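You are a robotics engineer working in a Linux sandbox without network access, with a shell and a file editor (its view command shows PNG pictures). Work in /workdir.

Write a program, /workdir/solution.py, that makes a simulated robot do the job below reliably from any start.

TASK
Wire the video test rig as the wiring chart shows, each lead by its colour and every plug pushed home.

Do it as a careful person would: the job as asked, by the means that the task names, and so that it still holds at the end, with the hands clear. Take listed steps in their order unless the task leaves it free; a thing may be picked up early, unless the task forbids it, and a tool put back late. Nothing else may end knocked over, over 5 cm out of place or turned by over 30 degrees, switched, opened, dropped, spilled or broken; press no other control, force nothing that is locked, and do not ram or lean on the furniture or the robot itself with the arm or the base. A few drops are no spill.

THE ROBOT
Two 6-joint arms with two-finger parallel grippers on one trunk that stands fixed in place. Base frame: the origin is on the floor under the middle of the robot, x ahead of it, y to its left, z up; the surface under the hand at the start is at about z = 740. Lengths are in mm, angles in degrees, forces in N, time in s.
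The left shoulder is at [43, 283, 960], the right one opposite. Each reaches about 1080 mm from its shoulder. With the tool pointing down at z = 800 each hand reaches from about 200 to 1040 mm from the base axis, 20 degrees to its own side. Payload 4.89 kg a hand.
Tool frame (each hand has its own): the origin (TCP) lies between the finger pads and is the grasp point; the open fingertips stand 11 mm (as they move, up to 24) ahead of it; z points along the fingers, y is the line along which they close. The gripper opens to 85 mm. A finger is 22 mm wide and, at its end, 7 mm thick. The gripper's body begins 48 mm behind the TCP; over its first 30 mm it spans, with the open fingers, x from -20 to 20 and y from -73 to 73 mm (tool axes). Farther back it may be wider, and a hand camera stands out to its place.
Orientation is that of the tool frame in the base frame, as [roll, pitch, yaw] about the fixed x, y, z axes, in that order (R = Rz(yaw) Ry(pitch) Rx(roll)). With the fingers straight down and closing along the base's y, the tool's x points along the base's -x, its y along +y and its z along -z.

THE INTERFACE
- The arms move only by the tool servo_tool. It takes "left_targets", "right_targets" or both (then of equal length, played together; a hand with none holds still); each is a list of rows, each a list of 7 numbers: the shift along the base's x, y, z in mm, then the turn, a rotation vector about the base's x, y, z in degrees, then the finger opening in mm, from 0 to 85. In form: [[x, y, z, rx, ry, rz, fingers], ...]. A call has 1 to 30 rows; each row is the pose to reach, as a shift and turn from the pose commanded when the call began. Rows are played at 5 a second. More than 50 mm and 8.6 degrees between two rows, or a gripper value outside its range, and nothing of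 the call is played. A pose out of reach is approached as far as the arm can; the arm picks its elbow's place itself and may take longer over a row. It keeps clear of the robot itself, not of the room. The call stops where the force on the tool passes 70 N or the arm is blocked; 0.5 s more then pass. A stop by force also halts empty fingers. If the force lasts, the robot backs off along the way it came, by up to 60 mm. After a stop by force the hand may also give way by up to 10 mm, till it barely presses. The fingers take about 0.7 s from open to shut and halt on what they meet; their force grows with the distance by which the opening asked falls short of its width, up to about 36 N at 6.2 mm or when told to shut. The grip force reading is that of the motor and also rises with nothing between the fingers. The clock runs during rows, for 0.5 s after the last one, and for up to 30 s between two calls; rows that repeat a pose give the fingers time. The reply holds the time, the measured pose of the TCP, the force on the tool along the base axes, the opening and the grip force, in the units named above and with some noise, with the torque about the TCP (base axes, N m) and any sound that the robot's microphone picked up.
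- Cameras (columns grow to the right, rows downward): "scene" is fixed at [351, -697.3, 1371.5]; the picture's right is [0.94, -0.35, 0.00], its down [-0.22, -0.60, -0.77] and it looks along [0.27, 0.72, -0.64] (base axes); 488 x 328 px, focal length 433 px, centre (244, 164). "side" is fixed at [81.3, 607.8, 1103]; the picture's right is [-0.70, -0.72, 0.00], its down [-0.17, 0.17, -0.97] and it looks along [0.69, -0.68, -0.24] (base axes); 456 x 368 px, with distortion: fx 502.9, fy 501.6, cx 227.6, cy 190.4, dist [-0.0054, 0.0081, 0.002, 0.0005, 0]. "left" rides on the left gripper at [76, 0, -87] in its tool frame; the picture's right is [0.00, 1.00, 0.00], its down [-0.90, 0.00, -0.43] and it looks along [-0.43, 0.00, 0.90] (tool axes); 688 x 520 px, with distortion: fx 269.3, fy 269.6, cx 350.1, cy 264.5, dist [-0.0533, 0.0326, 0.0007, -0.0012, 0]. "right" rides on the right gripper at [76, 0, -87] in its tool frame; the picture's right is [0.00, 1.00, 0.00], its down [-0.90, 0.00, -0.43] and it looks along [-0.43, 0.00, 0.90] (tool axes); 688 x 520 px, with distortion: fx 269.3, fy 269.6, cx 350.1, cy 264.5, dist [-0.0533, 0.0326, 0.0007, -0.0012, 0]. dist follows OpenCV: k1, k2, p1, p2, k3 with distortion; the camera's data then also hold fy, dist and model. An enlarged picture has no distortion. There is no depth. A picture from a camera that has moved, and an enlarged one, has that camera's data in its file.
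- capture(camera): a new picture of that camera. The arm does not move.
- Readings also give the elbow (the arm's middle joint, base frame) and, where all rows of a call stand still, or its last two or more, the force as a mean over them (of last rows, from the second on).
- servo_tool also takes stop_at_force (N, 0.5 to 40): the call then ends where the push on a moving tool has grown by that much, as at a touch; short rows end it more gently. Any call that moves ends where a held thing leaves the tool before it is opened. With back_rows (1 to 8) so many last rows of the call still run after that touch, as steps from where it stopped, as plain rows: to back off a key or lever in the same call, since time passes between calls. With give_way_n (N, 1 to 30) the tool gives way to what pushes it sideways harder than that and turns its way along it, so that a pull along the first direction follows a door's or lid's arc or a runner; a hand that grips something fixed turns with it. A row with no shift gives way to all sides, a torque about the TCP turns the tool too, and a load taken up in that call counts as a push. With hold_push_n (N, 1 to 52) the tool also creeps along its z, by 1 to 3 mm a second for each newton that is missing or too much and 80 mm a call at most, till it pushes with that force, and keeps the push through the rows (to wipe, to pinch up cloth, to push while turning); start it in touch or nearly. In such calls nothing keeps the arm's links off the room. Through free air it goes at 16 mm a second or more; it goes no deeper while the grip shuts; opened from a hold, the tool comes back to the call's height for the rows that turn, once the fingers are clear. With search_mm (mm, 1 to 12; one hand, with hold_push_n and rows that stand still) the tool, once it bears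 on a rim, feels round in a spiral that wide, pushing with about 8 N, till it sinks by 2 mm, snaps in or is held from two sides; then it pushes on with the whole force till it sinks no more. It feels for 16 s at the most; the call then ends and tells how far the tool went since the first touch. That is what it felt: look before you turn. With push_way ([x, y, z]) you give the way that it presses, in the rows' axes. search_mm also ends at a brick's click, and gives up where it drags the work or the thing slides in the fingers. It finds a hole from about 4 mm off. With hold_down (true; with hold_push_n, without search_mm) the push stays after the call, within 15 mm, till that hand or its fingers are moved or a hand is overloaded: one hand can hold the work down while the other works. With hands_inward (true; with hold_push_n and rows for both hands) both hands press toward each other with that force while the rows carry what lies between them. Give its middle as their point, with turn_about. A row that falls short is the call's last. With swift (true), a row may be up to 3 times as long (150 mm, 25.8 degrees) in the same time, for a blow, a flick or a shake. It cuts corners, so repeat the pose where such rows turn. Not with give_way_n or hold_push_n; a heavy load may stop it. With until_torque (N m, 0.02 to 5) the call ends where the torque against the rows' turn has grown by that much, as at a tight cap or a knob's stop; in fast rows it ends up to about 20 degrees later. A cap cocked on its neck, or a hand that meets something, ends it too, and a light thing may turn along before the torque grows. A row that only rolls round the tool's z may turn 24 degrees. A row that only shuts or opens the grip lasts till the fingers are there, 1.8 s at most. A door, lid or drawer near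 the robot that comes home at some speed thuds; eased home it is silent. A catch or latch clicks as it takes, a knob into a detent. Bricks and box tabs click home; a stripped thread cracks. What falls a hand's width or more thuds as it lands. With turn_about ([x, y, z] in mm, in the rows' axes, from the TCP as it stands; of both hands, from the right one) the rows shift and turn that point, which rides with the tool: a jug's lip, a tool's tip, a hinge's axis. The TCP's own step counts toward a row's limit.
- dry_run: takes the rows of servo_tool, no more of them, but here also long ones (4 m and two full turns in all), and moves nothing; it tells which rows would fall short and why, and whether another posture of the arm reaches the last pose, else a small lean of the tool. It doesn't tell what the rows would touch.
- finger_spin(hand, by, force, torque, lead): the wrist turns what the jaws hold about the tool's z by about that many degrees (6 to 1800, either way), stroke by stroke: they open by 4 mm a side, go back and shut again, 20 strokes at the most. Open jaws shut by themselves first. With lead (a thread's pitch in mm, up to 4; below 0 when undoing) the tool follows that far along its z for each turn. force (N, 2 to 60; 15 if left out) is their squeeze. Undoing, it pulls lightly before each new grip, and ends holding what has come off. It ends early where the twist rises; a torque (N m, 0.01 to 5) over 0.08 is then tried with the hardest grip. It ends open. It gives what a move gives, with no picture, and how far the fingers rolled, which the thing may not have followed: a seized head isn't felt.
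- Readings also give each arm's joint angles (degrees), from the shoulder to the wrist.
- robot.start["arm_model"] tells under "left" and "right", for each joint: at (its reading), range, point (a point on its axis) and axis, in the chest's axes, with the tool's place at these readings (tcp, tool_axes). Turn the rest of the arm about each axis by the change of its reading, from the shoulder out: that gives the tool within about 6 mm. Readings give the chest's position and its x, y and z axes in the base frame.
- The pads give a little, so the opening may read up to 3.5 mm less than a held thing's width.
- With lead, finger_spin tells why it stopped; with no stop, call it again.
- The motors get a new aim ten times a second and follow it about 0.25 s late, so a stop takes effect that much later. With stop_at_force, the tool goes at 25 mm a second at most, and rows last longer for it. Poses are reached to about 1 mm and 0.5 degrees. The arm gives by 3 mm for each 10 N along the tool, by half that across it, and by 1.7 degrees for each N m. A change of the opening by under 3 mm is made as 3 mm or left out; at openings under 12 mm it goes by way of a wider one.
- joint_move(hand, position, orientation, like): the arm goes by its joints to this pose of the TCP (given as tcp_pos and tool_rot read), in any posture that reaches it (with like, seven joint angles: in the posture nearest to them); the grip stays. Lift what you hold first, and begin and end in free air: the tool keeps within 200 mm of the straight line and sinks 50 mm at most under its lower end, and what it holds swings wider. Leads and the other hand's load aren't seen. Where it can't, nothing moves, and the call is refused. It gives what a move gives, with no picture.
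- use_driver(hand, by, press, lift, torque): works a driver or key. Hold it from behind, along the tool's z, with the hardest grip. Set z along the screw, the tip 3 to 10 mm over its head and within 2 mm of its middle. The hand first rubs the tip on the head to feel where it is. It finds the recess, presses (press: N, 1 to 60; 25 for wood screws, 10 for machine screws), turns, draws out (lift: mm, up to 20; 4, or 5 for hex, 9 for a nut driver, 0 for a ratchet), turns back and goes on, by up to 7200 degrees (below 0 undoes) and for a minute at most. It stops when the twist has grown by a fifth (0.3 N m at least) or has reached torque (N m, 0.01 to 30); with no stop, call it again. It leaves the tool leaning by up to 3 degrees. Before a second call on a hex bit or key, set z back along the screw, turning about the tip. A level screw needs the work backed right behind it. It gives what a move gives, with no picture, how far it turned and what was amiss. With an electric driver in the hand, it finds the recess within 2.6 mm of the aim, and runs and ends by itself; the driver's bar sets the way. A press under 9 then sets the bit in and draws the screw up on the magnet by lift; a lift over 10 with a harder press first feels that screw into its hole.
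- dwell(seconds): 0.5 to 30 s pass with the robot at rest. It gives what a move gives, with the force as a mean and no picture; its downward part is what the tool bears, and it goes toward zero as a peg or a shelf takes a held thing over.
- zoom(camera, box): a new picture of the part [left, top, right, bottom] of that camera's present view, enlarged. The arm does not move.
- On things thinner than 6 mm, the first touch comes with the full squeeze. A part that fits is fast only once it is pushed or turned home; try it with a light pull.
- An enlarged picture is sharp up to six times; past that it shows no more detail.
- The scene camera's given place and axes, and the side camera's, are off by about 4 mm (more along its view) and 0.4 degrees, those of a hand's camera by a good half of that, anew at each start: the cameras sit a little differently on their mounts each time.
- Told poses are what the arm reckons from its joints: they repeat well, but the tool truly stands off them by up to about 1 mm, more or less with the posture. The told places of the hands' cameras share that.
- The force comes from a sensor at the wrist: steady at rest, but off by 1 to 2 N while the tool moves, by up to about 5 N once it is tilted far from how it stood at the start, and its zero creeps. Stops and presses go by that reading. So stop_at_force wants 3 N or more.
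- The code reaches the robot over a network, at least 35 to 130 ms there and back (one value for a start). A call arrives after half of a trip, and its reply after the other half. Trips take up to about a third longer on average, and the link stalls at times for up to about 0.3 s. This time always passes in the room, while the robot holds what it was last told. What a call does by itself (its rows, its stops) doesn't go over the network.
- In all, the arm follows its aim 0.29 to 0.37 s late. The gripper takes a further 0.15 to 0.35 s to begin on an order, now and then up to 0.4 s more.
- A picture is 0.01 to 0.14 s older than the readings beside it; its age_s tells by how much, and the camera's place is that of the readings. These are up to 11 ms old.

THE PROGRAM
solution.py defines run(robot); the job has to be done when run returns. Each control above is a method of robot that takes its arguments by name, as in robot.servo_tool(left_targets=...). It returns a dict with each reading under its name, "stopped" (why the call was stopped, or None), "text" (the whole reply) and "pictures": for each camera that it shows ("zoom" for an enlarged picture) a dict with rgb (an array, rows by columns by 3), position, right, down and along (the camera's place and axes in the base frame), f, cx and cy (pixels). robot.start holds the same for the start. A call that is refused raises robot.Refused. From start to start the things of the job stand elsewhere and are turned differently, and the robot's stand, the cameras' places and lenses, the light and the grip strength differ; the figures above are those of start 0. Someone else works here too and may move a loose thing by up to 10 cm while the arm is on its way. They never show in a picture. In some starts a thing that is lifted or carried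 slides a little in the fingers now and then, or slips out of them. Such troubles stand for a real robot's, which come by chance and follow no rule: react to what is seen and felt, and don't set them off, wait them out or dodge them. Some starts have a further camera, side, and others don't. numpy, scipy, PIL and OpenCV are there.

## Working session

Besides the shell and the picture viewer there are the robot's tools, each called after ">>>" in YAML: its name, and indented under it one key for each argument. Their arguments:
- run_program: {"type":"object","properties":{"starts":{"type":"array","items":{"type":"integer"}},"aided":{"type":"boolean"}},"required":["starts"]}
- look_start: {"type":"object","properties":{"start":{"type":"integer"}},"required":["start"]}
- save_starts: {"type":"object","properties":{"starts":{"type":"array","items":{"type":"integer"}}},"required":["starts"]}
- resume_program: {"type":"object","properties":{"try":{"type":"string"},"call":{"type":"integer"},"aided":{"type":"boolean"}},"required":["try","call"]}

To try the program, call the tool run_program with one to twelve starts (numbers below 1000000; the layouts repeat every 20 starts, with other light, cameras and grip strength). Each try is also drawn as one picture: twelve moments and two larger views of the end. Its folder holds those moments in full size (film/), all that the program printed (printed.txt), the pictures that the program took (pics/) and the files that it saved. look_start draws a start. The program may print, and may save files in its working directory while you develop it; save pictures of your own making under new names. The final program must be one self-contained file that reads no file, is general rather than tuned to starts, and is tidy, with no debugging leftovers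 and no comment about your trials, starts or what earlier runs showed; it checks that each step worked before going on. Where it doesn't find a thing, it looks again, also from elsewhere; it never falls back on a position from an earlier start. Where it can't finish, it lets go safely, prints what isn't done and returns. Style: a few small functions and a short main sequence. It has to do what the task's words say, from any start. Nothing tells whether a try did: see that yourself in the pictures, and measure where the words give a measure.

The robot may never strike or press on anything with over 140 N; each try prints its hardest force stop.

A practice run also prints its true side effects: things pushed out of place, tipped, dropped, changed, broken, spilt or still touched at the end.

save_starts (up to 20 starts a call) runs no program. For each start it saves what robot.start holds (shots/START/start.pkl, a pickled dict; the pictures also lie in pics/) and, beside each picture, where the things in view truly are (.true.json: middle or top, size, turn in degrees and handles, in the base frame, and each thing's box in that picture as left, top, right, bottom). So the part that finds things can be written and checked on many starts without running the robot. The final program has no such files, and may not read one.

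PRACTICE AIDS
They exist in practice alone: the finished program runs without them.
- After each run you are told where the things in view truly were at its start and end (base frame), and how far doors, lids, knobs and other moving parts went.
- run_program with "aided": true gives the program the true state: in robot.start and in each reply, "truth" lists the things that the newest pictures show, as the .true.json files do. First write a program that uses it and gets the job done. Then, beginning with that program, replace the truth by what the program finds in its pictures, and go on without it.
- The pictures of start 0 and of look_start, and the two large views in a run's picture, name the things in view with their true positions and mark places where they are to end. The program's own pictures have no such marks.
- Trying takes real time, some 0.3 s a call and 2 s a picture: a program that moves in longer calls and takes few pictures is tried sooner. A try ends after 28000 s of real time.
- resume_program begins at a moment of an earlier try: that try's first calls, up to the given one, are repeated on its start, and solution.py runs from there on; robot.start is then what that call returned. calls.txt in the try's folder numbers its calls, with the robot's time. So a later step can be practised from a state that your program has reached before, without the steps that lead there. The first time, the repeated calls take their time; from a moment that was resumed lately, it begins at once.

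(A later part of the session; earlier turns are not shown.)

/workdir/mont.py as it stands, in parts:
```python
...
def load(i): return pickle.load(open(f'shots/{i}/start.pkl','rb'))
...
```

>>> look_start:
  start: 14

```text
time: 0.0
left_tcp_pos: [647.8, 264.9, 1057.1]
left_tool_rot: [-180.0, -0.1, -179.9]
left_ft_force: [0.0, 0.0, 0.0]
left_moment: [0.0, 0.0, 0.0]
left_finger_gap: 85.2
left_grasp_force: 0.1
left_joint angles: [2.1, 14.7, 0.0, 85.9, 100.5, 90.0, 2.1]
left_elbow: [167.0, 409.1, 1370.9]
right_tcp_pos: [549.4, -345.1, 1098.7]
right_tool_rot: [180.0, 0.0, 180.0]
right_ft_force: [0.0, 0.0, 0.0]
right_moment: [0.0, 0.0, 0.0]
right_finger_gap: 85.2
right_grasp_force: 0.1
right_joint angles: [-7.0, -1.8, 0.0, 98.2, 96.4, 90.0, -7.0]
right_elbow: [47.9, -411.0, 1385.0]
chest position: [-0.1, 0.1, 960.2]
chest axes: [[1.0, 0.0004, 0.0], [-0.0004, 1.0, 0.0], [0.0, 0.0, 1.0]]
pictures: runs/002_start14/pics/000_scene.png, runs/002_start14/pics/000_right.png, runs/002_start14/pics/000_left.png, runs/002_start14/pics/000_side.png
```

```bash
cd /workdir; for i in 10 13; do python3 - <<E
import json
for t in json.load(open('shots/$i/pics/000_scene.true.json'))['things']: print($i,t['name'],t['centre'],t.get('corners',''))
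E
done
```

```text
10 video lead [703.0, 68.0, 753.0] [[559.0, 217.0, 756.0], [846.0, -82.0, 756.0], [846.0, -82.0, 756.0], [559.0, 217.0, 756.0]]
10 jack plug [542.0, 235.0, 756.0] 
10 jack plug [863.0, -100.0, 756.0] 
10 audio lead [781.0, -59.0, 753.0] [[638.0, 90.0, 756.0], [925.0, -208.0, 756.0], [925.0, -208.0, 756.0], [638.0, 90.0, 756.0]]
10 jack plug [620.0, 108.0, 756.0] 
10 jack plug [942.0, -226.0, 756.0] 
10 video lead [666.0, 16.0, 753.0] [[523.0, 165.0, 756.0], [809.0, -133.0, 756.0], [809.0, -133.0, 756.0], [523.0, 165.0, 756.0]]
10 jack plug [505.0, 183.0, 756.0] 
10 jack plug [827.0, -151.0, 756.0] 
10 video lead [727.0, -92.0, 753.0] [[583.0, 57.0, 756.0], [870.0, -241.0, 756.0], [870.0, -241.0, 756.0], [583.0, 57.0, 756.0]]
10 jack plug [566.0, 75.0, 756.0] 
10 jack plug [888.0, -259.0, 756.0] 
10 audio lead [609.0, -14.0, 753.0] [[465.0, 135.0, 756.0], [752.0, -163.0, 756.0], [752.0, -163.0, 756.0], [465.0, 135.0, 756.0]]
10 jack plug [448.0, 153.0, 756.0] 
10 jack plug [770.0, -181.0, 756.0] 
10 video lead [690.0, -144.0, 753.0] [[547.0, 6.0, 756.0], [834.0, -293.0, 756.0], [834.0, -293.0, 756.0], [547.0, 6.0, 756.0]]
13 video lead [690.0, 94.0, 753.0] [[683.0, -113.0, 756.0], [683.0, -113.0, 756.0], [696.0, 301.0, 756.0], [696.0, 301.0, 756.0]]
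13 jack plug [697.0, 326.0, 756.0] 
13 jack plug [682.0, -138.0, 756.0] 
13 audio lead [654.0, -51.0, 753.0] [[647.0, -258.0, 756.0], [647.0, -258.0, 756.0], [661.0, 156.0, 756.0], [661.0, 156.0, 756.0]]
13 jack plug [662.0, 181.0, 756.0] 
13 jack plug [647.0, -283.0, 756.0] 
13 video lead [627.0, 84.0, 753.0] [[621.0, -123.0, 756.0], [621.0, -123.0, 756.0], [634.0, 291.0, 756.0], [634.0, 291.0, 756.0]]
13 jack plug [635.0, 316.0, 756.0] 
13 jack plug [620.0, -148.0, 756.0] 
13 video lead [593.0, -35.0, 753.0] [[586.0, -242.0, 756.0], [586.0, -242.0, 756.0], [599.0, 172.0, 756.0], [599.0, 172.0, 756.0]]
13 jack plug [600.0, 197.0, 756.0] 
13 jack plug [585.0, -267.0, 756.0] 
13 audio lead [566.0, 104.0, 753.0] [[559.0, -103.0, 756.0], [559.0, -103.0, 756.0], [573.0, 311.0, 756.0], [573.0, 311.0, 756.0]]
13 jack plug [574.0, 336.0, 756.0] 
13 jack plug [558.0, -128.0, 756.0] 
13 video lead [530.0, -45.0, 753.0] [[523.0, -252.0, 756.0], [523.0, -252.0, 756.0], [537.0, 162.0, 756.0], [537.0, 162.0, 756.0]]
```

View /workdir/runs/002_start14/pics/000_scene.png

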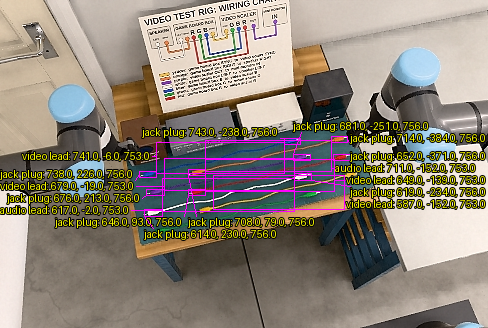

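```bash
cd /workdir; cat > lib0.py <<'E'
import numpy as np, time, pickle
from scipy.spatial.transform import Rotation as Rot
DOWN=np.diag([-1.,1.,-1.])
def ori(yaw=0,pitch=0):
    # pitch>0: fingers lean forward
    return Rot.from_euler('z',yaw,degrees=True).as_matrix()@Rot.from_euler('y',-pitch,degrees=True).as_matrix()@DOWN
class H:
    def __init__(s,robot):
        s.r=robot; s.last=robot.start; s.gap={h:robot.start[h+'_finger_gap'] for h in ('left','right')}
    def pose(s,h):
        return np.array(s.last[h+'_tcp_pos']),Rot.from_euler('xyz',s.last[h+'_tool_rot'],degrees=True).as_matrix()
    def go(s,h,p,R=None,gap=None,step=45,hold=1,**kw):
        p0,R0=s.pose(h)
        if R is None: R=R0
        if gap is not None: s.gap[h]=gap
        d=np.array(p,float)-p0; w=Rot.from_matrix(R@R0.T).as_rotvec(degrees=True)
        n=int(max(1,np.ceil(np.linalg.norm(d)/step),np.ceil(np.linalg.norm(w)/8)))
        rows=[[*(d*k/n),*(w*k/n),min(85,s.gap[h])] for k in range(1,n+1)]
        rows+= [rows[-1]]*hold
        t=time.time()
        s.last=s.r.servo_tool(**{h+'_targets':[[float(x) for x in r] for r in rows]},**kw)
        print('go',h,np.round(p,1),'->',s.last[h+'_tcp_pos'],s.last[h+'_tool_rot'],'F',s.last[h+'_ft_force'],'gap',s.last[h+'_finger_gap'],s.last[h+'_grasp_force'],s.last['stopped'],list(s.last['pictures']),'t',s.last['time'],'real %.1f'%(time.time()-t))
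        return s.last
E
cat lib0.py > solution.py; cat >> solution.py <<'E'
def run(robot):
    h=H(robot); out={}
    def shot(name,cam,boxes=()):
        r=robot.capture(camera=cam); out[name]=r['pictures'][cam]
        for k,b in enumerate(boxes):
            t=time.time()
            r=robot.zoom(camera=cam,box=b); out[f'{name}_z{k}']=r['pictures']['zoom']; print('zoom',r['pictures']['zoom']['rgb'].shape,time.time()-t)
        return r
    r=h.go('left',[640,100,1050],ori(0,40)); print(r['text'])
    r=shot('chart','left',[[200,0,500,230],[200,150,500,380]]); print(r['text'])
    for k,y in enumerate((300,160,0)):
        h.go('left',[640,y,870],ori(0,25))
        shot(f'panel{k}','left',[[200,150,500,380]])
    h.go('left',[600,300,1000],ori(0,0))
    h.go('right',[640,-170,870],ori(0,25))
    shot('panel3','right',[[200,150,500,380]])
    h.go('right',[750,-100,1000],ori(0,-20))
    shot('top','right',[[150,150,550,450]])
    pickle.dump(out,open('explore1.pkl','wb'))
E
```

```text
(no output)
```

>>> run_program:
  starts: [16]

```text
start 16: the program ran to its end; ended at 16 s after 20 calls; force stops 0; side effects: none; picture: runs/003_start16/film.png
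truly, at the start (base frame, mm): video lead middle [692.0, 98.0, 753.0]; jack plug middle [692.0, 330.0, 756.0], turned -59.0 degrees; jack plug middle [692.0, -134.0, 756.0], turned -20.0 degrees; audio lead middle [661.0, -48.0, 753.0]; jack plug middle [661.0, 184.0, 756.0], turned -62.0 degrees; jack plug middle [661.0, -280.0, 756.0], turned -53.0 degrees; video lead middle [630.0, 86.0, 753.0]; jack plug middle [630.0, 318.0, 756.0], turned -62.0 degrees; jack plug middle [630.0, -146.0, 756.0], turned -53.0 degrees; video lead middle [599.0, -34.0, 753.0]; jack plug middle [599.0, 198.0, 756.0], turned -63.0 degrees; jack plug middle [599.0, -266.0, 756.0], turned -32.0 degrees; audio lead middle [568.0, 104.0, 753.0]; jack plug middle [568.0, 336.0, 756.0], turned -40.0 degrees; jack plug middle [568.0, -128.0, 756.0], turned -24.0 degrees; video lead middle [537.0, -46.0, 753.0]
truly, at the end (base frame, mm): video lead middle [692.0, 98.0, 753.0]; jack plug middle [692.0, 330.0, 756.0], turned -59.0 degrees; jack plug middle [692.0, -134.0, 756.0], turned -20.0 degrees; audio lead middle [661.0, -48.0, 753.0]; jack plug middle [661.0, 184.0, 756.0], turned -62.0 degrees; jack plug middle [661.0, -280.0, 756.0], turned -53.0 degrees; video lead middle [630.0, 86.0, 753.0]; jack plug middle [630.0, 318.0, 756.0], turned -62.0 degrees; jack plug middle [630.0, -146.0, 756.0], turned -53.0 degrees; video lead middle [599.0, -34.0, 753.0]; jack plug middle [599.0, 198.0, 756.0], turned -63.0 degrees; jack plug middle [599.0, -266.0, 756.0], turned -32.0 degrees; audio lead middle [568.0, 104.0, 753.0]; jack plug middle [568.0, 336.0, 756.0], turned -40.0 degrees; jack plug middle [568.0, -128.0, 756.0], turned -24.0 degrees; video lead middle [537.0, -46.0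, 753.0]
go left [ 640  100 1050] -> [639.6, 99.6, 1050.2] [180.0, 40.0, -179.8] F [0.1, 2.2, 1.5] gap 85.2 0.1 None [] t 2.1 real 0.8
time: 2.1
left_tcp_pos: [639.6, 99.6, 1050.2]
left_tool_rot: [180.0, 40.0, -179.8]
left_ft_force: [0.1, 2.2, 1.5]
left_moment: [-0.21, 0.18, -0.17]
left_finger_gap: 85.2
left_grasp_force: 0.1
left_joint angles: [22.5, 13.3, 0.0, 107.2, 158.3, 104.3, 17.7]
left_elbow: [147.9, 376.0, 1374.0]
right_tcp_pos: [504.6, -244.4, 1082.8]
right_tool_rot: [180.0, 0.0, 180.0]
right_ft_force: [0.1, 0.6, 0.0]
right_moment: [-0.07, 0.02, 0.01]
right_finger_gap: 85.2
right_grasp_force: 0.0
right_joint angles: [5.3, -3.9, 0.0, 102.5, 98.6, 90.0, 5.3]
right_elbow: [31.1, -416.0, 1383.9]
left joints allow a turn about the tool's z of: [190.0, -150.0]
chest position: [0.1, 0.1, 959.9]
chest axes: [[1.0, -0.0001, 0.0], [0.0001, 1.0, -0.0001], [0.0, 0.0001, 1.0]]
zoom (516, 688, 3) 0.8234515190124512
zoom (516, 688, 3) 0.7650444507598877
2.20 times; it has an f, cx and cy of its own
go left [640 300 870] -> [639.5, 300.5, 869.6] [-179.9, 25.0, 179.6] F [0.2, 1.2, 1.3] gap 85.2 0.0 None [] t 4.5 real 0.6
zoom (516, 688, 3) 0.8026676177978516
go left [640 160 870] -> [640.9, 159.8, 870.1] [-180.0, 24.9, -179.9] F [0.1, 1.8, 1.7] gap 85.2 0.1 None [] t 6.4 real 0.6
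zoom (516, 688, 3) 0.7526936531066895
go left [640   0 870] -> [639.7, -0.2, 870.2] [-180.0, 24.9, -179.9] F [0.2, 2.3, 1.3] gap 85.2 0.1 None [] t 8.3 real 0.6
zoom (516, 688, 3) 0.6681935787200928
go left [ 600  300 1000] -> [599.9, 300.0, 999.6] [-179.9, 0.2, 179.8] F [-0.1, -0.6, 0.1] gap 85.2 0.0 None [] t 11.0 real 0.8
go right [ 640 -170  870] -> [639.8, -170.3, 870.2] [179.9, 25.0, 179.8] F [0.6, 1.6, 0.6] gap 85.2 0.1 None [] t 13.2 real 0.7
zoom (516, 688, 3) 0.7018895149230957
go right [ 750 -100 1000] -> [750.0, -100.0, 1000.1] [-179.9, -20.2, -179.9] F [-0.3, -0.1, -0.7] gap 85.2 0.0 None [] t 15.5 real 0.6
zoom (516, 688, 3) 0.7456159591674805
```

```bash
cd /workdir; ls runs/003_start16 runs/003_start16/pics; cat runs/003_start16/calls.txt | head -30
```

```text
runs/003_start16:
calls.txt
explore1.pkl
film
film.png
pics
printed.txt
solution.py

runs/003_start16/pics:
000_left.json
000_left.png
000_right.json
000_right.png
000_scene.json
000_scene.png
000_side.json
000_side.png
002_left.json
002_left.png
003_zoom.json
003_zoom.png
004_zoom.json
004_zoom.png
006_left.json
006_left.png
007_zoom.json
007_zoom.png
010_left.json
010_left.png
011_zoom.json
011_zoom.png
013_left.json
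013_left.png
014_zoom.json
014_zoom.png
018_right.json
018_right.png
019_zoom.json
019_zoom.png
021_right.json
021_right.png
022_zoom.json
022_zoom.png
1 2.1 s servo_tool
2 2.2 s capture
3 2.3 s zoom
4 2.4 s zoom
5 4.5 s servo_tool
6 4.6 s capture
7 4.7 s zoom
8 6.4 s servo_tool
9 6.5 s capture
10 6.6 s zoom
11 8.3 s servo_tool
12 8.4 s capture
13 8.5 s zoom
14 11.0 s servo_tool
15 13.2 s servo_tool
16 13.3 s capture
17 13.3 s zoom
18 15.5 s servo_tool
19 15.6 s capture
20 15.7 s zoom
```

View /workdir/runs/003_start16/pics/002_left.png

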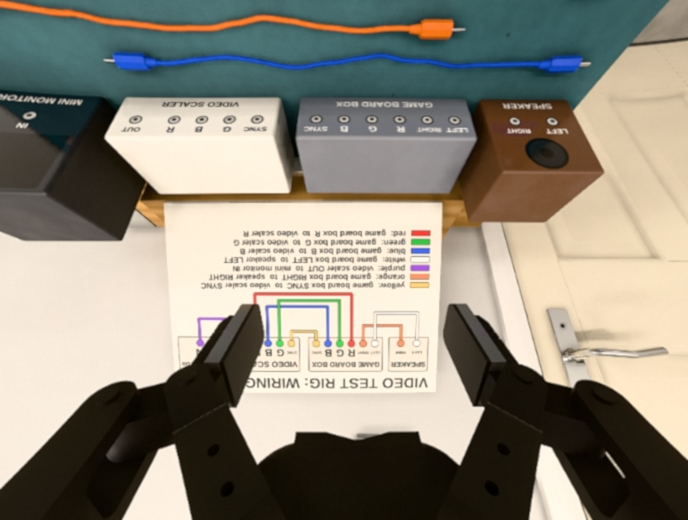

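```bash
cd /workdir; cat > mm.py <<'E'
import sys, numpy as np
from PIL import Image
# mm.py out cols rot(0/1) scale files...
out,cols,rot,sc=sys.argv[1],int(sys.argv[2]),int(sys.argv[3]),float(sys.argv[4])
ims=[Image.open(f).convert('RGB') for f in sys.argv[5:]]
if rot: ims=[i.rotate(180) for i in ims]
ims=[i.resize((int(i.width*sc),int(i.height*sc)),Image.LANCZOS) for i in ims]
w=max(i.width for i in ims); h=max(i.height for i in ims)
M=Image.new('RGB',(w*cols,h*((len(ims)+cols-1)//cols)))
for k,i in enumerate(ims): M.paste(i,((k%cols)*w,(k//cols)*h))
M.save(out)
E
P=runs/003_start16/pics; python3 mm.py v/a.png 2 1 1 $P/003_zoom.png $P/004_zoom.png $P/006_left.png $P/010_left.png $P/013_left.png $P/018_right.png
```

```text
(no output)
```

View /workdir/v/a.png

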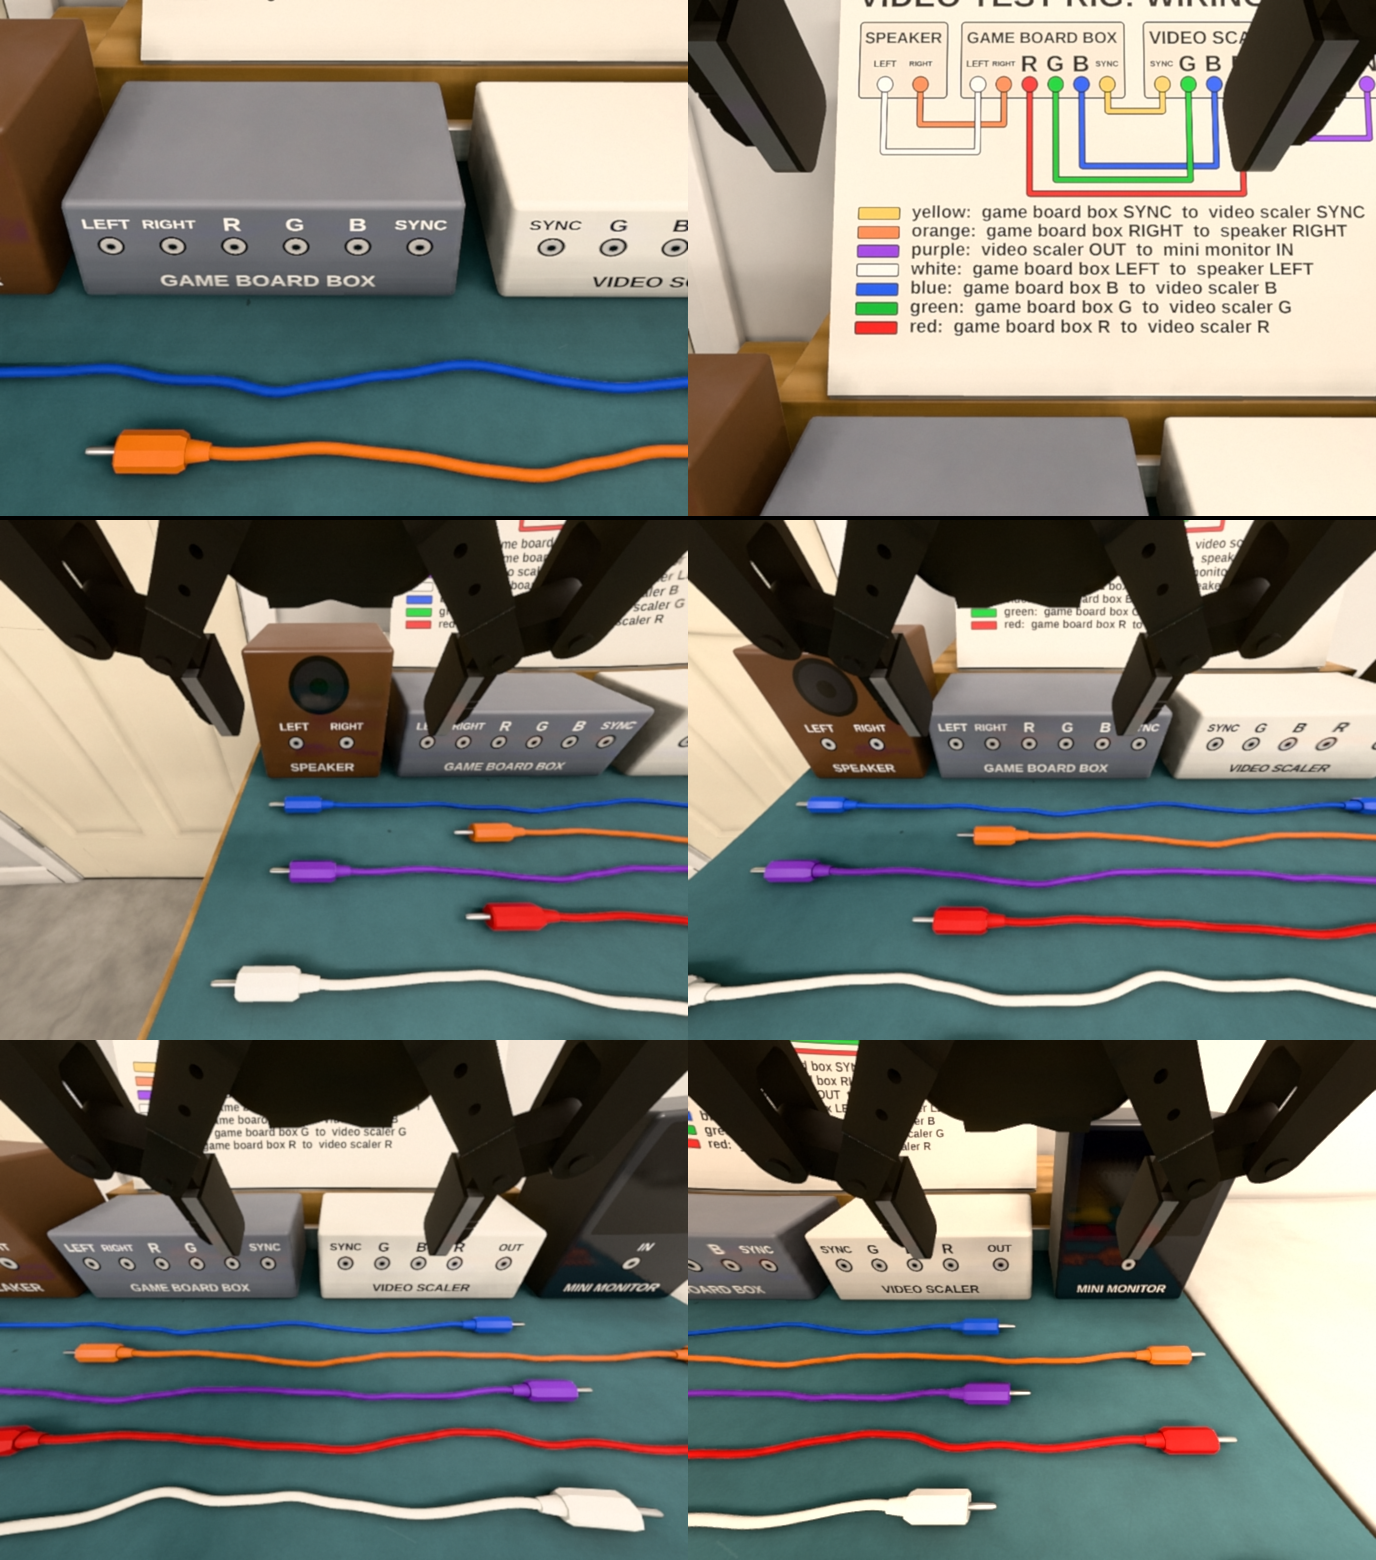

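```bash
cd /workdir; P=runs/003_start16/pics; python3 mm.py v/a.png 2 1 1 $P/007_zoom.png $P/011_zoom.png $P/014_zoom.png $P/019_zoom.png $P/021_right.png $P/022_zoom.png; cat $P/007_zoom.json
```

```text
{"position": [534.9, 302.1, 917.2], "right": [0.0079, 1.0, -0.0005], "down": [0.6364, -0.0047, 0.7713], "along": [0.7713, -0.0065, -0.6365], "f": 592.5, "cx": 343.3, "cy": 257.2, "age_s": 0.036}
```

View /workdir/v/a.png

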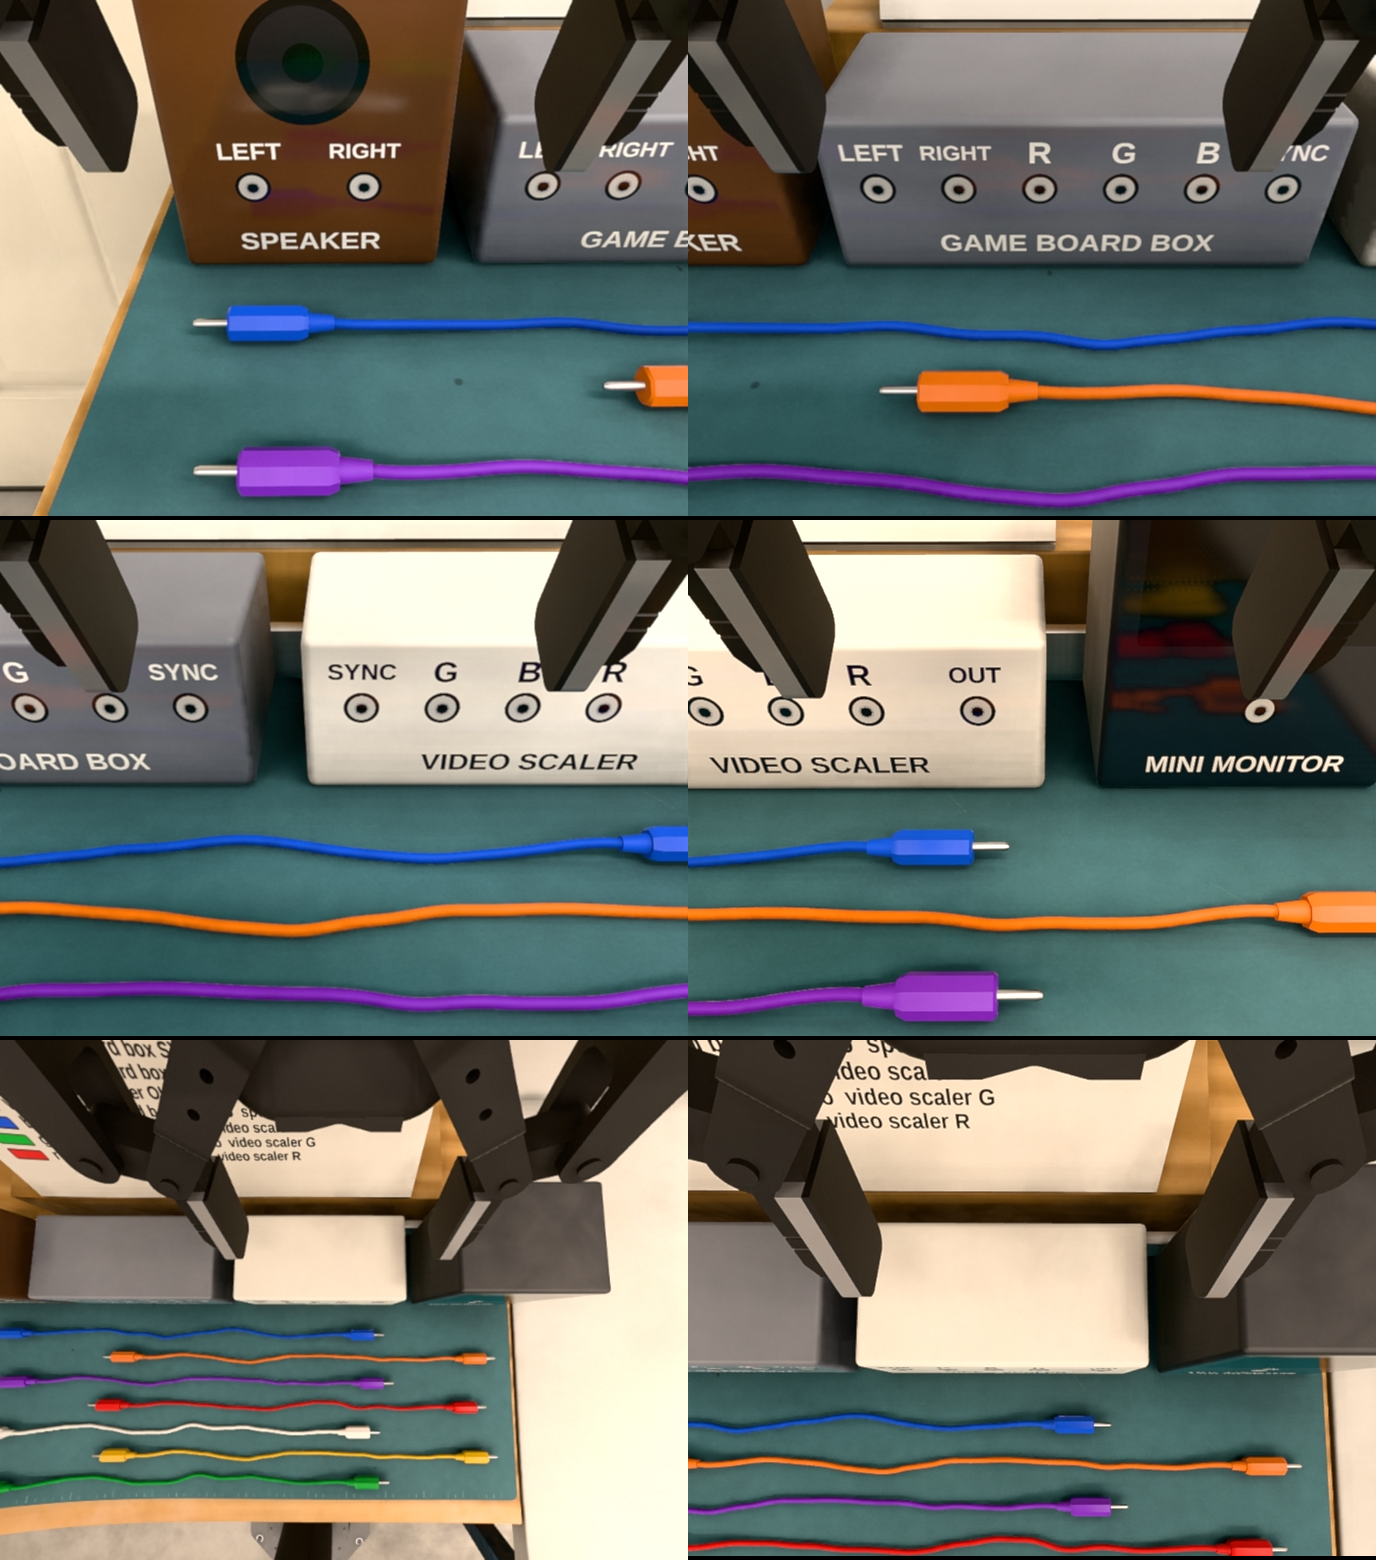

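```bash
cd /workdir; cat > geo.py <<'E'
import numpy as np, cv2, pickle
def ray(p,uv):
    uv=np.atleast_2d(np.array(uv,float))
    K=np.array([[p['f'],0,p['cx']],[0,p.get('fy',p['f']),p['cy']],[0,0,1]])
    n=cv2.undistortPoints(uv[:,None],K,np.array(p.get('dist',np.zeros(5)),float))[:,0]
    return n[:,:1]*np.array(p['right'])+n[:,1:]*np.array(p['down'])+np.array(p['along'])
def tri(obs):
    A=np.zeros((3,3));b=np.zeros(3)
    for p,uv in obs:
        d=ray(p,uv)[0]; d/=np.linalg.norm(d); M=np.eye(3)-np.outer(d,d); A+=M; b+=M@np.array(p['position'])
    return np.linalg.solve(A,b)
def onplane(p,uv,ax,val):
    d=ray(p,uv); o=np.array(p['position']); return o+d*((val-o[ax])/d[:,ax:ax+1])
E
python3 - <<'E'
from geo import *
np.set_printoptions(precision=1,suppress=True)
o=pickle.load(open('runs/003_start16/explore1.pkl','rb'))
def z(n,x,y): return o[n],(687-x,515-y)
def f(n,x,y): return o[n],(687-x,519-y)
print('spR',tri([z('panel0_z0',363,187),z('panel1_z0',700-688,190)]))
print('gbL',tri([z('panel0_z0',542,186),z('panel1_z0',877-688,189),z('chart_z0',111,246)]))
print('gbSync',tri([z('panel2_z0',190,708-520),z('panel1_z0',1282-688,189),z('chart_z0',419,246)]))
print('scR',tri([z('panel2_z0',603,708-520),z('panel3_z0',866-688,712-520)]))
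X=tri([z('panel2_z0',190,708-520),z('panel1_z0',1282-688,189),z('chart_z0',419,246)])[0]
for n,pts in [('panel0_z0',[(253,187),(363,187),(542,186),(622,186)]),('panel1_z0',[(x-688,189) for x in (877,958,1039,1120,1201,1282)]),('panel2_z0',[(x,188) for x in (29,110,190,361,442,522,603)]),('panel3_z0',[(x-688,192) for x in (705,786,866,977,1259)])]:
    for q in pts: print(n,onplane(*z(n,*q),0,X))
print('bottoms')
for n,q in [('panel0_z0',(190,263)),('panel0_z0',(436,263)),('panel0_z0',(476,262)),('panel1_z0',(1308-688,264)),('panel2_z0',(309,264)),('panel3_z0',(1043-688,266)),('panel3_z0',(1100-688,266))]:
    print(onplane(*z(n,*q),2,750))
print('tops')
for n,q in [('panel0',(243,649-520)),('panel0',(394,649-520)),('panel1',(930-688,703-520)),('panel2',(322,1230-1040)),('panel3',(1057-688,1133-1040))]:
    print(onplane(*f(n,*q),0,X))
print('monitor top', tri([f('top',577,1182-1040),(o['chart'],(0,240))]))
print('monitor',onplane(o['chart'],[(42,188),(119,240)],0,X))
print('chart corners',[tri([(o['chart'],a),f('top',*b)]) for a,b in [((165,203),(411,1196-1040))]])
print('plug',onplane(o['panel1_z0'],[(687-(x-688),515-391) for x in (879,918,1008,1038)],2,756.5))
print('mat', onplane(*f('top',515,1498-1040),2,750), onplane(*f('top',507,1297-1040),2,750),onplane(*f('top',520,1522-1040),2,745))
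E
```

```text
spR [734.8 292.7 788.4]
gbL [735.  221.6 788.8]
gbSync [735.   61.5 788.9]
scR [ 736.9 -104.2  785.8]
panel0_z0 [[735.  336.5 788.8]]
panel0_z0 [[735.  292.7 788.6]]
panel0_z0 [[735.  221.3 788.8]]
panel0_z0 [[735.  189.2 788.6]]
panel1_z0 [[735.  222.2 788.4]]
panel1_z0 [[735.  190.  788.5]]
panel1_z0 [[735.  157.7 788.5]]
panel1_z0 [[735.  125.5 788.6]]
panel1_z0 [[735.   93.3 788.6]]
panel1_z0 [[735.   61.1 788.6]]
panel2_z0 [[735.  126.6 788.2]]
panel2_z0 [[735.   94.2 788.2]]
panel2_z0 [[735.   62.2 788.3]]
panel2_z0 [[735.   -6.2 788.3]]
panel2_z0 [[735.  -38.6 788.4]]
panel2_z0 [[735.  -70.5 788.4]]
panel2_z0 [[ 735.  -102.9  788.4]]
panel3_z0 [[735.  -39.9 785.9]]
panel3_z0 [[735.  -72.4 785.8]]
panel3_z0 [[ 735.  -104.6  785.6]]
panel3_z0 [[ 735.  -149.3  785.5]]
panel3_z0 [[ 735.  -263.1  785. ]]
bottoms
[[734.4 367.8 750. ]]
[[733.6 259.9 750. ]]
[[734.2 242.2 750. ]]
[[734.6  39.5 750. ]]
[[733.3  15.9 750. ]]
[[ 730.6 -176.1  750. ]]
[[ 730.4 -200.9  750. ]]
tops
[[735.  366.5 866.5]]
[[735.  260.4 866. ]]
[[735.  236.2 826.3]]
[[735.   12.7 819.6]]
[[ 735.  -192.5  887.8]]
monitor top [ 805.2 -292.6  913.9]
monitor [[ 735.  -202.6  891.5]
 [ 735.  -108.6  949.8]]
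chart corners [array([ 849.7, -182.1,  818. ])]
plug [[660.5 211.7 756.5]
 [660.5 198.7 756.5]
 [660.6 168.5 756.5]
 [660.6 158.4 756.5]]
mat [[ 481.8 -328.1  750. ]] [[ 738.2 -331.8  750. ]] [[ 450.8 -335.1  745. ]]
```

```bash
cd /workdir; cat > lib1.py <<'E'
import numpy as np, time, pickle
from scipy.spatial.transform import Rotation as Rot
np.set_printoptions(precision=2,suppress=True,linewidth=200)
DOWN=np.diag([-1.,1.,-1.])
def ori(yaw=0,pitch=0,roll=0):
    return Rot.from_euler('ZXY',[yaw,roll,-pitch],degrees=True).as_matrix()@DOWN
HANDS=('left','right')
class H:
    def __init__(s,robot):
        s.r=robot; s.last=robot.start; s.gap={h:min(85,robot.start[h+'_finger_gap']) for h in HANDS}
        for h in HANDS:
            if s.last[h+'_grasp_force']>10: s.gap[h]=0
        s.out={}
    def pose(s,h):
        return np.array(s.last[h+'_tcp_pos']),Rot.from_euler('xyz',s.last[h+'_tool_rot'],degrees=True).as_matrix()
    def log(s,tag,hs,t):
        r=s.last
        print(tag,'t',r['time'],'real %.1f'%(time.time()-t),'stop:',r['stopped'],{k:v for k,v in r.items() if 'sound' in k})
        for h in hs: print('   ',h,r[h+'_tcp_pos'],r[h+'_tool_rot'],'F',r[h+'_ft_force'],'M',r[h+'_moment'],'gap',r[h+'_finger_gap'],r[h+'_grasp_force'])
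        extra=[l for l in r['text'].split('\n') if not l.startswith(('left','right','chest','time'))]
        if extra: print('    TEXT',extra)
    def go(s,tag='',step=40,hold=1,rstep=8,**kw):
        tg={h:kw.pop(h) for h in HANDS if h in kw}
        dl={}
        n=1
        for h,(p,R,*g) in tg.items():
            p0,R0=s.pose(h)
            if g: s.gap[h]=g[0]
            d=np.zeros(3) if p is None else np.array(p,float)-p0
            w=np.zeros(3) if R is None else Rot.from_matrix(R@R0.T).as_rotvec(degrees=True)
            dl[h]=(d,w); n=int(max(n,np.ceil(np.linalg.norm(d)/step),np.ceil(np.linalg.norm(w)/rstep)))
        n=min(n,30-hold)
        for h,(d,w) in dl.items():
            kw[h+'_targets']=[[float(x) for x in (*(d*min(k,n)/n),*(w*min(k,n)/n),s.gap[h])] for k in range(1,n+1+hold)]
        t=time.time(); s.last=s.r.servo_tool(**kw); s.log(tag,tg,t)
        return s.last
    def by(s,tag,h,d,**kw):
        return s.go(tag,**{h:(s.pose(h)[0]+d,None)},**kw)
    def shot(s,name,cam,box=None):
        if box is None: p=s.r.capture(camera=cam)['pictures'][cam]
        else: p=s.r.zoom(camera=cam,box=box)['pictures']['zoom']
        s.out[name]=p; return p
    def save(s): pickle.dump(s.out,open('out.pkl','wb'))
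E
cat lib1.py > solution.py; cat >> solution.py <<'E'
TAU=20
def tcp_for(g,R,ahead=22.5): return np.array(g,float)-ahead*R[:,2]
ZB=[290,260,410,350]
def run(robot):
    h=H(robot)
    RL,RR=ori(90,TAU),ori(-90,TAU)
    # yellow lead
    gl,gr=np.array([537,-46+232-4,756.5]),np.array([537,-46-232+4,756.5])
    up=np.array([0,0,1.])
    h.go('over',left=(tcp_for(gl,RL)+up*120,RL,26),right=(tcp_for(gr,RR)+up*120,RR,26))
    h.shot('overL','left'); h.shot('scene0','scene')
    h.go('down',left=(tcp_for(gl,RL)+up*12,RL),right=(tcp_for(gr,RR)+up*12,RR))
    h.shot('nearL','left'); h.shot('nearR','right')
    for k in HANDS:
        h.by('touch',k,-up*20,step=2,stop_at_force=4)
        h.by('up',k,up*0.7)
    h.go('close',left=(None,None,0),right=(None,None,0),hold=3)
    h.shot('gripL','left'); h.shot('gripLz','left',ZB); h.shot('gripRz','right',ZB)
    h.go('lift',left=(h.pose('left')[0]+[0,-15,60],None),right=(h.pose('right')[0]+[0,15,60],None),step=15)
    h.shot('liftLz','left',ZB); h.shot('liftRz','right',ZB); h.shot('side1','side')
    R0=ori(0,TAU)
    h.go('turn',left=([600,80,880],R0),right=([600,-150,880],R0),rstep=5)
    h.shot('turnL','left'); h.shot('side2','side')
    s=np.array([735,62,788.3])
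    h.go('front',left=(tcp_for(s-[31+15,0,0],R0),R0),right=([640,-170,850],R0),step=20)
    h.go('front',left=(tcp_for(s-[31+5,0,0],R0),R0),step=20)
    h.shot('frontL','left'); h.shot('frontLz','left',ZB); h.shot('side3','side'); h.shot('frontR','right')
    h.save()
E
```

```text
(no output)
```

>>> run_program:
  starts: [16]

```text
start 16: the program ran to its end; ended at 25 s after 27 calls; force stops 0; side effects: rig yellow lead a is still touched; rig yellow lead b is still touched; picture: runs/004_start16/film.png
truly, at the start (base frame, mm): video lead middle [692.0, 98.0, 753.0]; jack plug middle [692.0, 330.0, 756.0], turned -59.0 degrees; jack plug middle [692.0, -134.0, 756.0], turned -20.0 degrees; audio lead middle [661.0, -48.0, 753.0]; jack plug middle [661.0, 184.0, 756.0], turned -62.0 degrees; jack plug middle [661.0, -280.0, 756.0], turned -53.0 degrees; video lead middle [630.0, 86.0, 753.0]; jack plug middle [630.0, 318.0, 756.0], turned -62.0 degrees; jack plug middle [630.0, -146.0, 756.0], turned -53.0 degrees; video lead middle [599.0, -34.0, 753.0]; jack plug middle [599.0, 198.0, 756.0], turned -63.0 degrees; jack plug middle [599.0, -266.0, 756.0], turned -32.0 degrees; audio lead middle [568.0, 104.0, 753.0]; jack plug middle [568.0, 336.0, 756.0], turned -40.0 degrees; jack plug middle [568.0, -128.0, 756.0], turned -24.0 degrees; video lead middle [537.0, -46.0, 753.0]
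truly, at the end (base frame, mm): video lead middle [692.0, 98.0, 753.0]; jack plug middle [692.0, 330.0, 756.0], turned -18.0 degrees; jack plug middle [692.0, -134.0, 756.0], turned -9.0 degrees; audio lead middle [661.0, -48.0, 753.0]; jack plug middle [661.0, 184.0, 756.0], turned -15.0 degrees; jack plug middle [661.0, -280.0, 756.0], turned -109.0 degrees; video lead middle [630.0, 86.0, 753.0]; jack plug middle [630.0, 318.0, 756.0], turned -16.0 degrees; jack plug middle [630.0, -146.0, 756.0], turned -109.0 degrees; video lead middle [599.0, -34.0, 753.0]; jack plug middle [599.0, 198.0, 756.0], turned -13.0 degrees; jack plug middle [599.0, -266.0, 756.0], turned -16.0 degrees; audio lead middle [568.0, 104.0, 753.0]; jack plug middle [568.0, 336.0, 756.0], turned -92.0 degrees; jack plug middle [568.0, -128.0, 756.0], turned -114.0 degrees; video lead middle [572.0, -49.0, 780.0]
 26.4 0.0
    right [536.9, -266.4, 789.4] [-179.8, 19.9, 90.2] F [-0.2, -0.3, -0.6] M [0.03, -0.01, 0.05] gap 26.0 0.2
touch t 7.9 real 2.7 stop: stopped in row 10 (left hand): the force on the tool changed by as much as was asked; the commanded pose now lies on the row's line, as far along as the tool got {}
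    left [538.1, 174.0, 775.3] [-180.0, 19.9, -90.1] F [0.8, 0.5, 0.9] M [-0.09, 0.15, 0.07] gap 26.4 0.1
    TEXT ["stopped in row 10 (left hand): the force on the tool changed by as much as was asked; the commanded pose now lies on the row's line, as far along as the tool got"]
up t 9.0 real 1.1 stop: None {}
    left [538.0, 174.0, 775.5] [180.0, 20.0, -90.1] F [0.9, 0.9, 0.7] M [-0.1, 0.15, 0.07] gap 26.4 0.3
touch t 11.4 real 3.1 stop: stopped in row 9 (right hand): the force on the tool changed by as much as was asked; the commanded pose now lies on the row's line, as far along as the tool got {}
    right [537.0, -266.1, 775.9] [-179.9, 19.9, 90.1] F [0.8, -0.2, -0.3] M [0.06, 0.08, 0.0] gap 26.0 0.6
    TEXT ["stopped in row 9 (right hand): the force on the tool changed by as much as was asked; the commanded pose now lies on the row's line, as far along as the tool got"]
up t 12.6 real 1.0 stop: None {}
    right [536.9, -266.2, 776.7] [-179.8, 19.9, 90.2] F [1.2, -0.3, -1.7] M [-0.02, 0.19, -0.04] gap 26.0 0.1
close t 14.7 real 2.0 stop: None {}
    left [538.0, 173.8, 776.0] [180.0, 20.0, -90.1] F [0.6, 1.5, 1.5] M [-0.18, 0.12, 0.06] gap 13.2 32.2
    right [536.9, -266.2, 776.6] [-179.8, 19.9, 90.1] F [1.2, -0.6, -1.5] M [0.04, 0.2, -0.05] gap 12.8 32.0
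lift t 16.9 real 2.8 stop: None {}
    left [538.1, 158.8, 835.6] [180.0, 20.0, -90.1] F [0.8, 1.5, 0.0] M [-0.17, 0.12, 0.06] gap 13.2 31.6
    right [536.5, -252.0, 837.0] [-179.8, 19.9, 90.2] F [0.7, 1.0, -1.8] M [-0.2, 0.11, -0.03] gap 12.8 31.3
turn t 21.7 real 5.4 stop: None {}
    left [599.7, 79.9, 879.9] [179.8, 19.9, -179.7] F [0.1, 1.4, 0.4] M [-0.18, 0.08, -0.05] gap 13.2 31.9
    right [600.0, -149.2, 879.3] [179.9, 19.9, 179.7] F [0.0, 0.4, -0.2] M [-0.06, -0.03, -0.03] gap 13.2 31.7
front t 24.0 real 2.4 stop: None {}
    left [681.9, 62.2, 809.3] [-179.6, 20.0, -180.0] F [-0.3, 1.0, 1.1] M [-0.13, 0.05, -0.02] gap 13.2 32.1
    right [640.4, -170.2, 849.9] [-179.8, 20.2, -179.7] F [0.7, 0.6, 0.7] M [-0.07, 0.13, -0.03] gap 13.2 31.7
front t 25.1 real 1.3 stop: None {}
    left [690.6, 62.1, 809.4] [179.9, 20.2, 179.8] F [-0.4, 1.3, 1.0] M [-0.17, 0.02, -0.06] gap 13.2 31.8
```

```bash
cd /workdir; cat > sh.py <<'E'
import sys, pickle, numpy as np, cv2, glob
from PIL import Image
# sh.py run cols scale names...
run=sorted(glob.glob(f'runs/{sys.argv[1]}*'))[-1]; cols=int(sys.argv[2]); sc=float(sys.argv[3])
o=pickle.load(open(run+'/out.pkl','rb'))
names=sys.argv[4:] or list(o)
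ims=[]
for n in names:
    p=o[n]; im=p['rgb']
    if p['down'][2]>0 or im.shape[1]==688 and not n.startswith(('side','scene')): im=im[::-1,::-1]
    im=cv2.resize(np.ascontiguousarray(im),(int(688*sc),int(688*sc*im.shape[0]/im.shape[1])),interpolation=cv2.INTER_AREA if sc<1 else cv2.INTER_CUBIC)
    cv2.putText(im,n,(5,20),0,0.6,(255,0,255),2); ims.append(im)
w=max(i.shape[1] for i in ims); h=max(i.shape[0] for i in ims)
M=np.zeros((h*((len(ims)+cols-1)//cols),w*cols,3),np.uint8)
for k,i in enumerate(ims): M[(k//cols)*h:(k//cols)*h+i.shape[0],(k%cols)*w:(k%cols)*w+i.shape[1]]=i
Image.fromarray(M).save('v/a.png')
E
python3 sh.py 004 3 0.8 overL nearL gripL gripLz liftLz liftRz side1 side2 side3 frontL frontLz frontR
```

```text
(no output)
```

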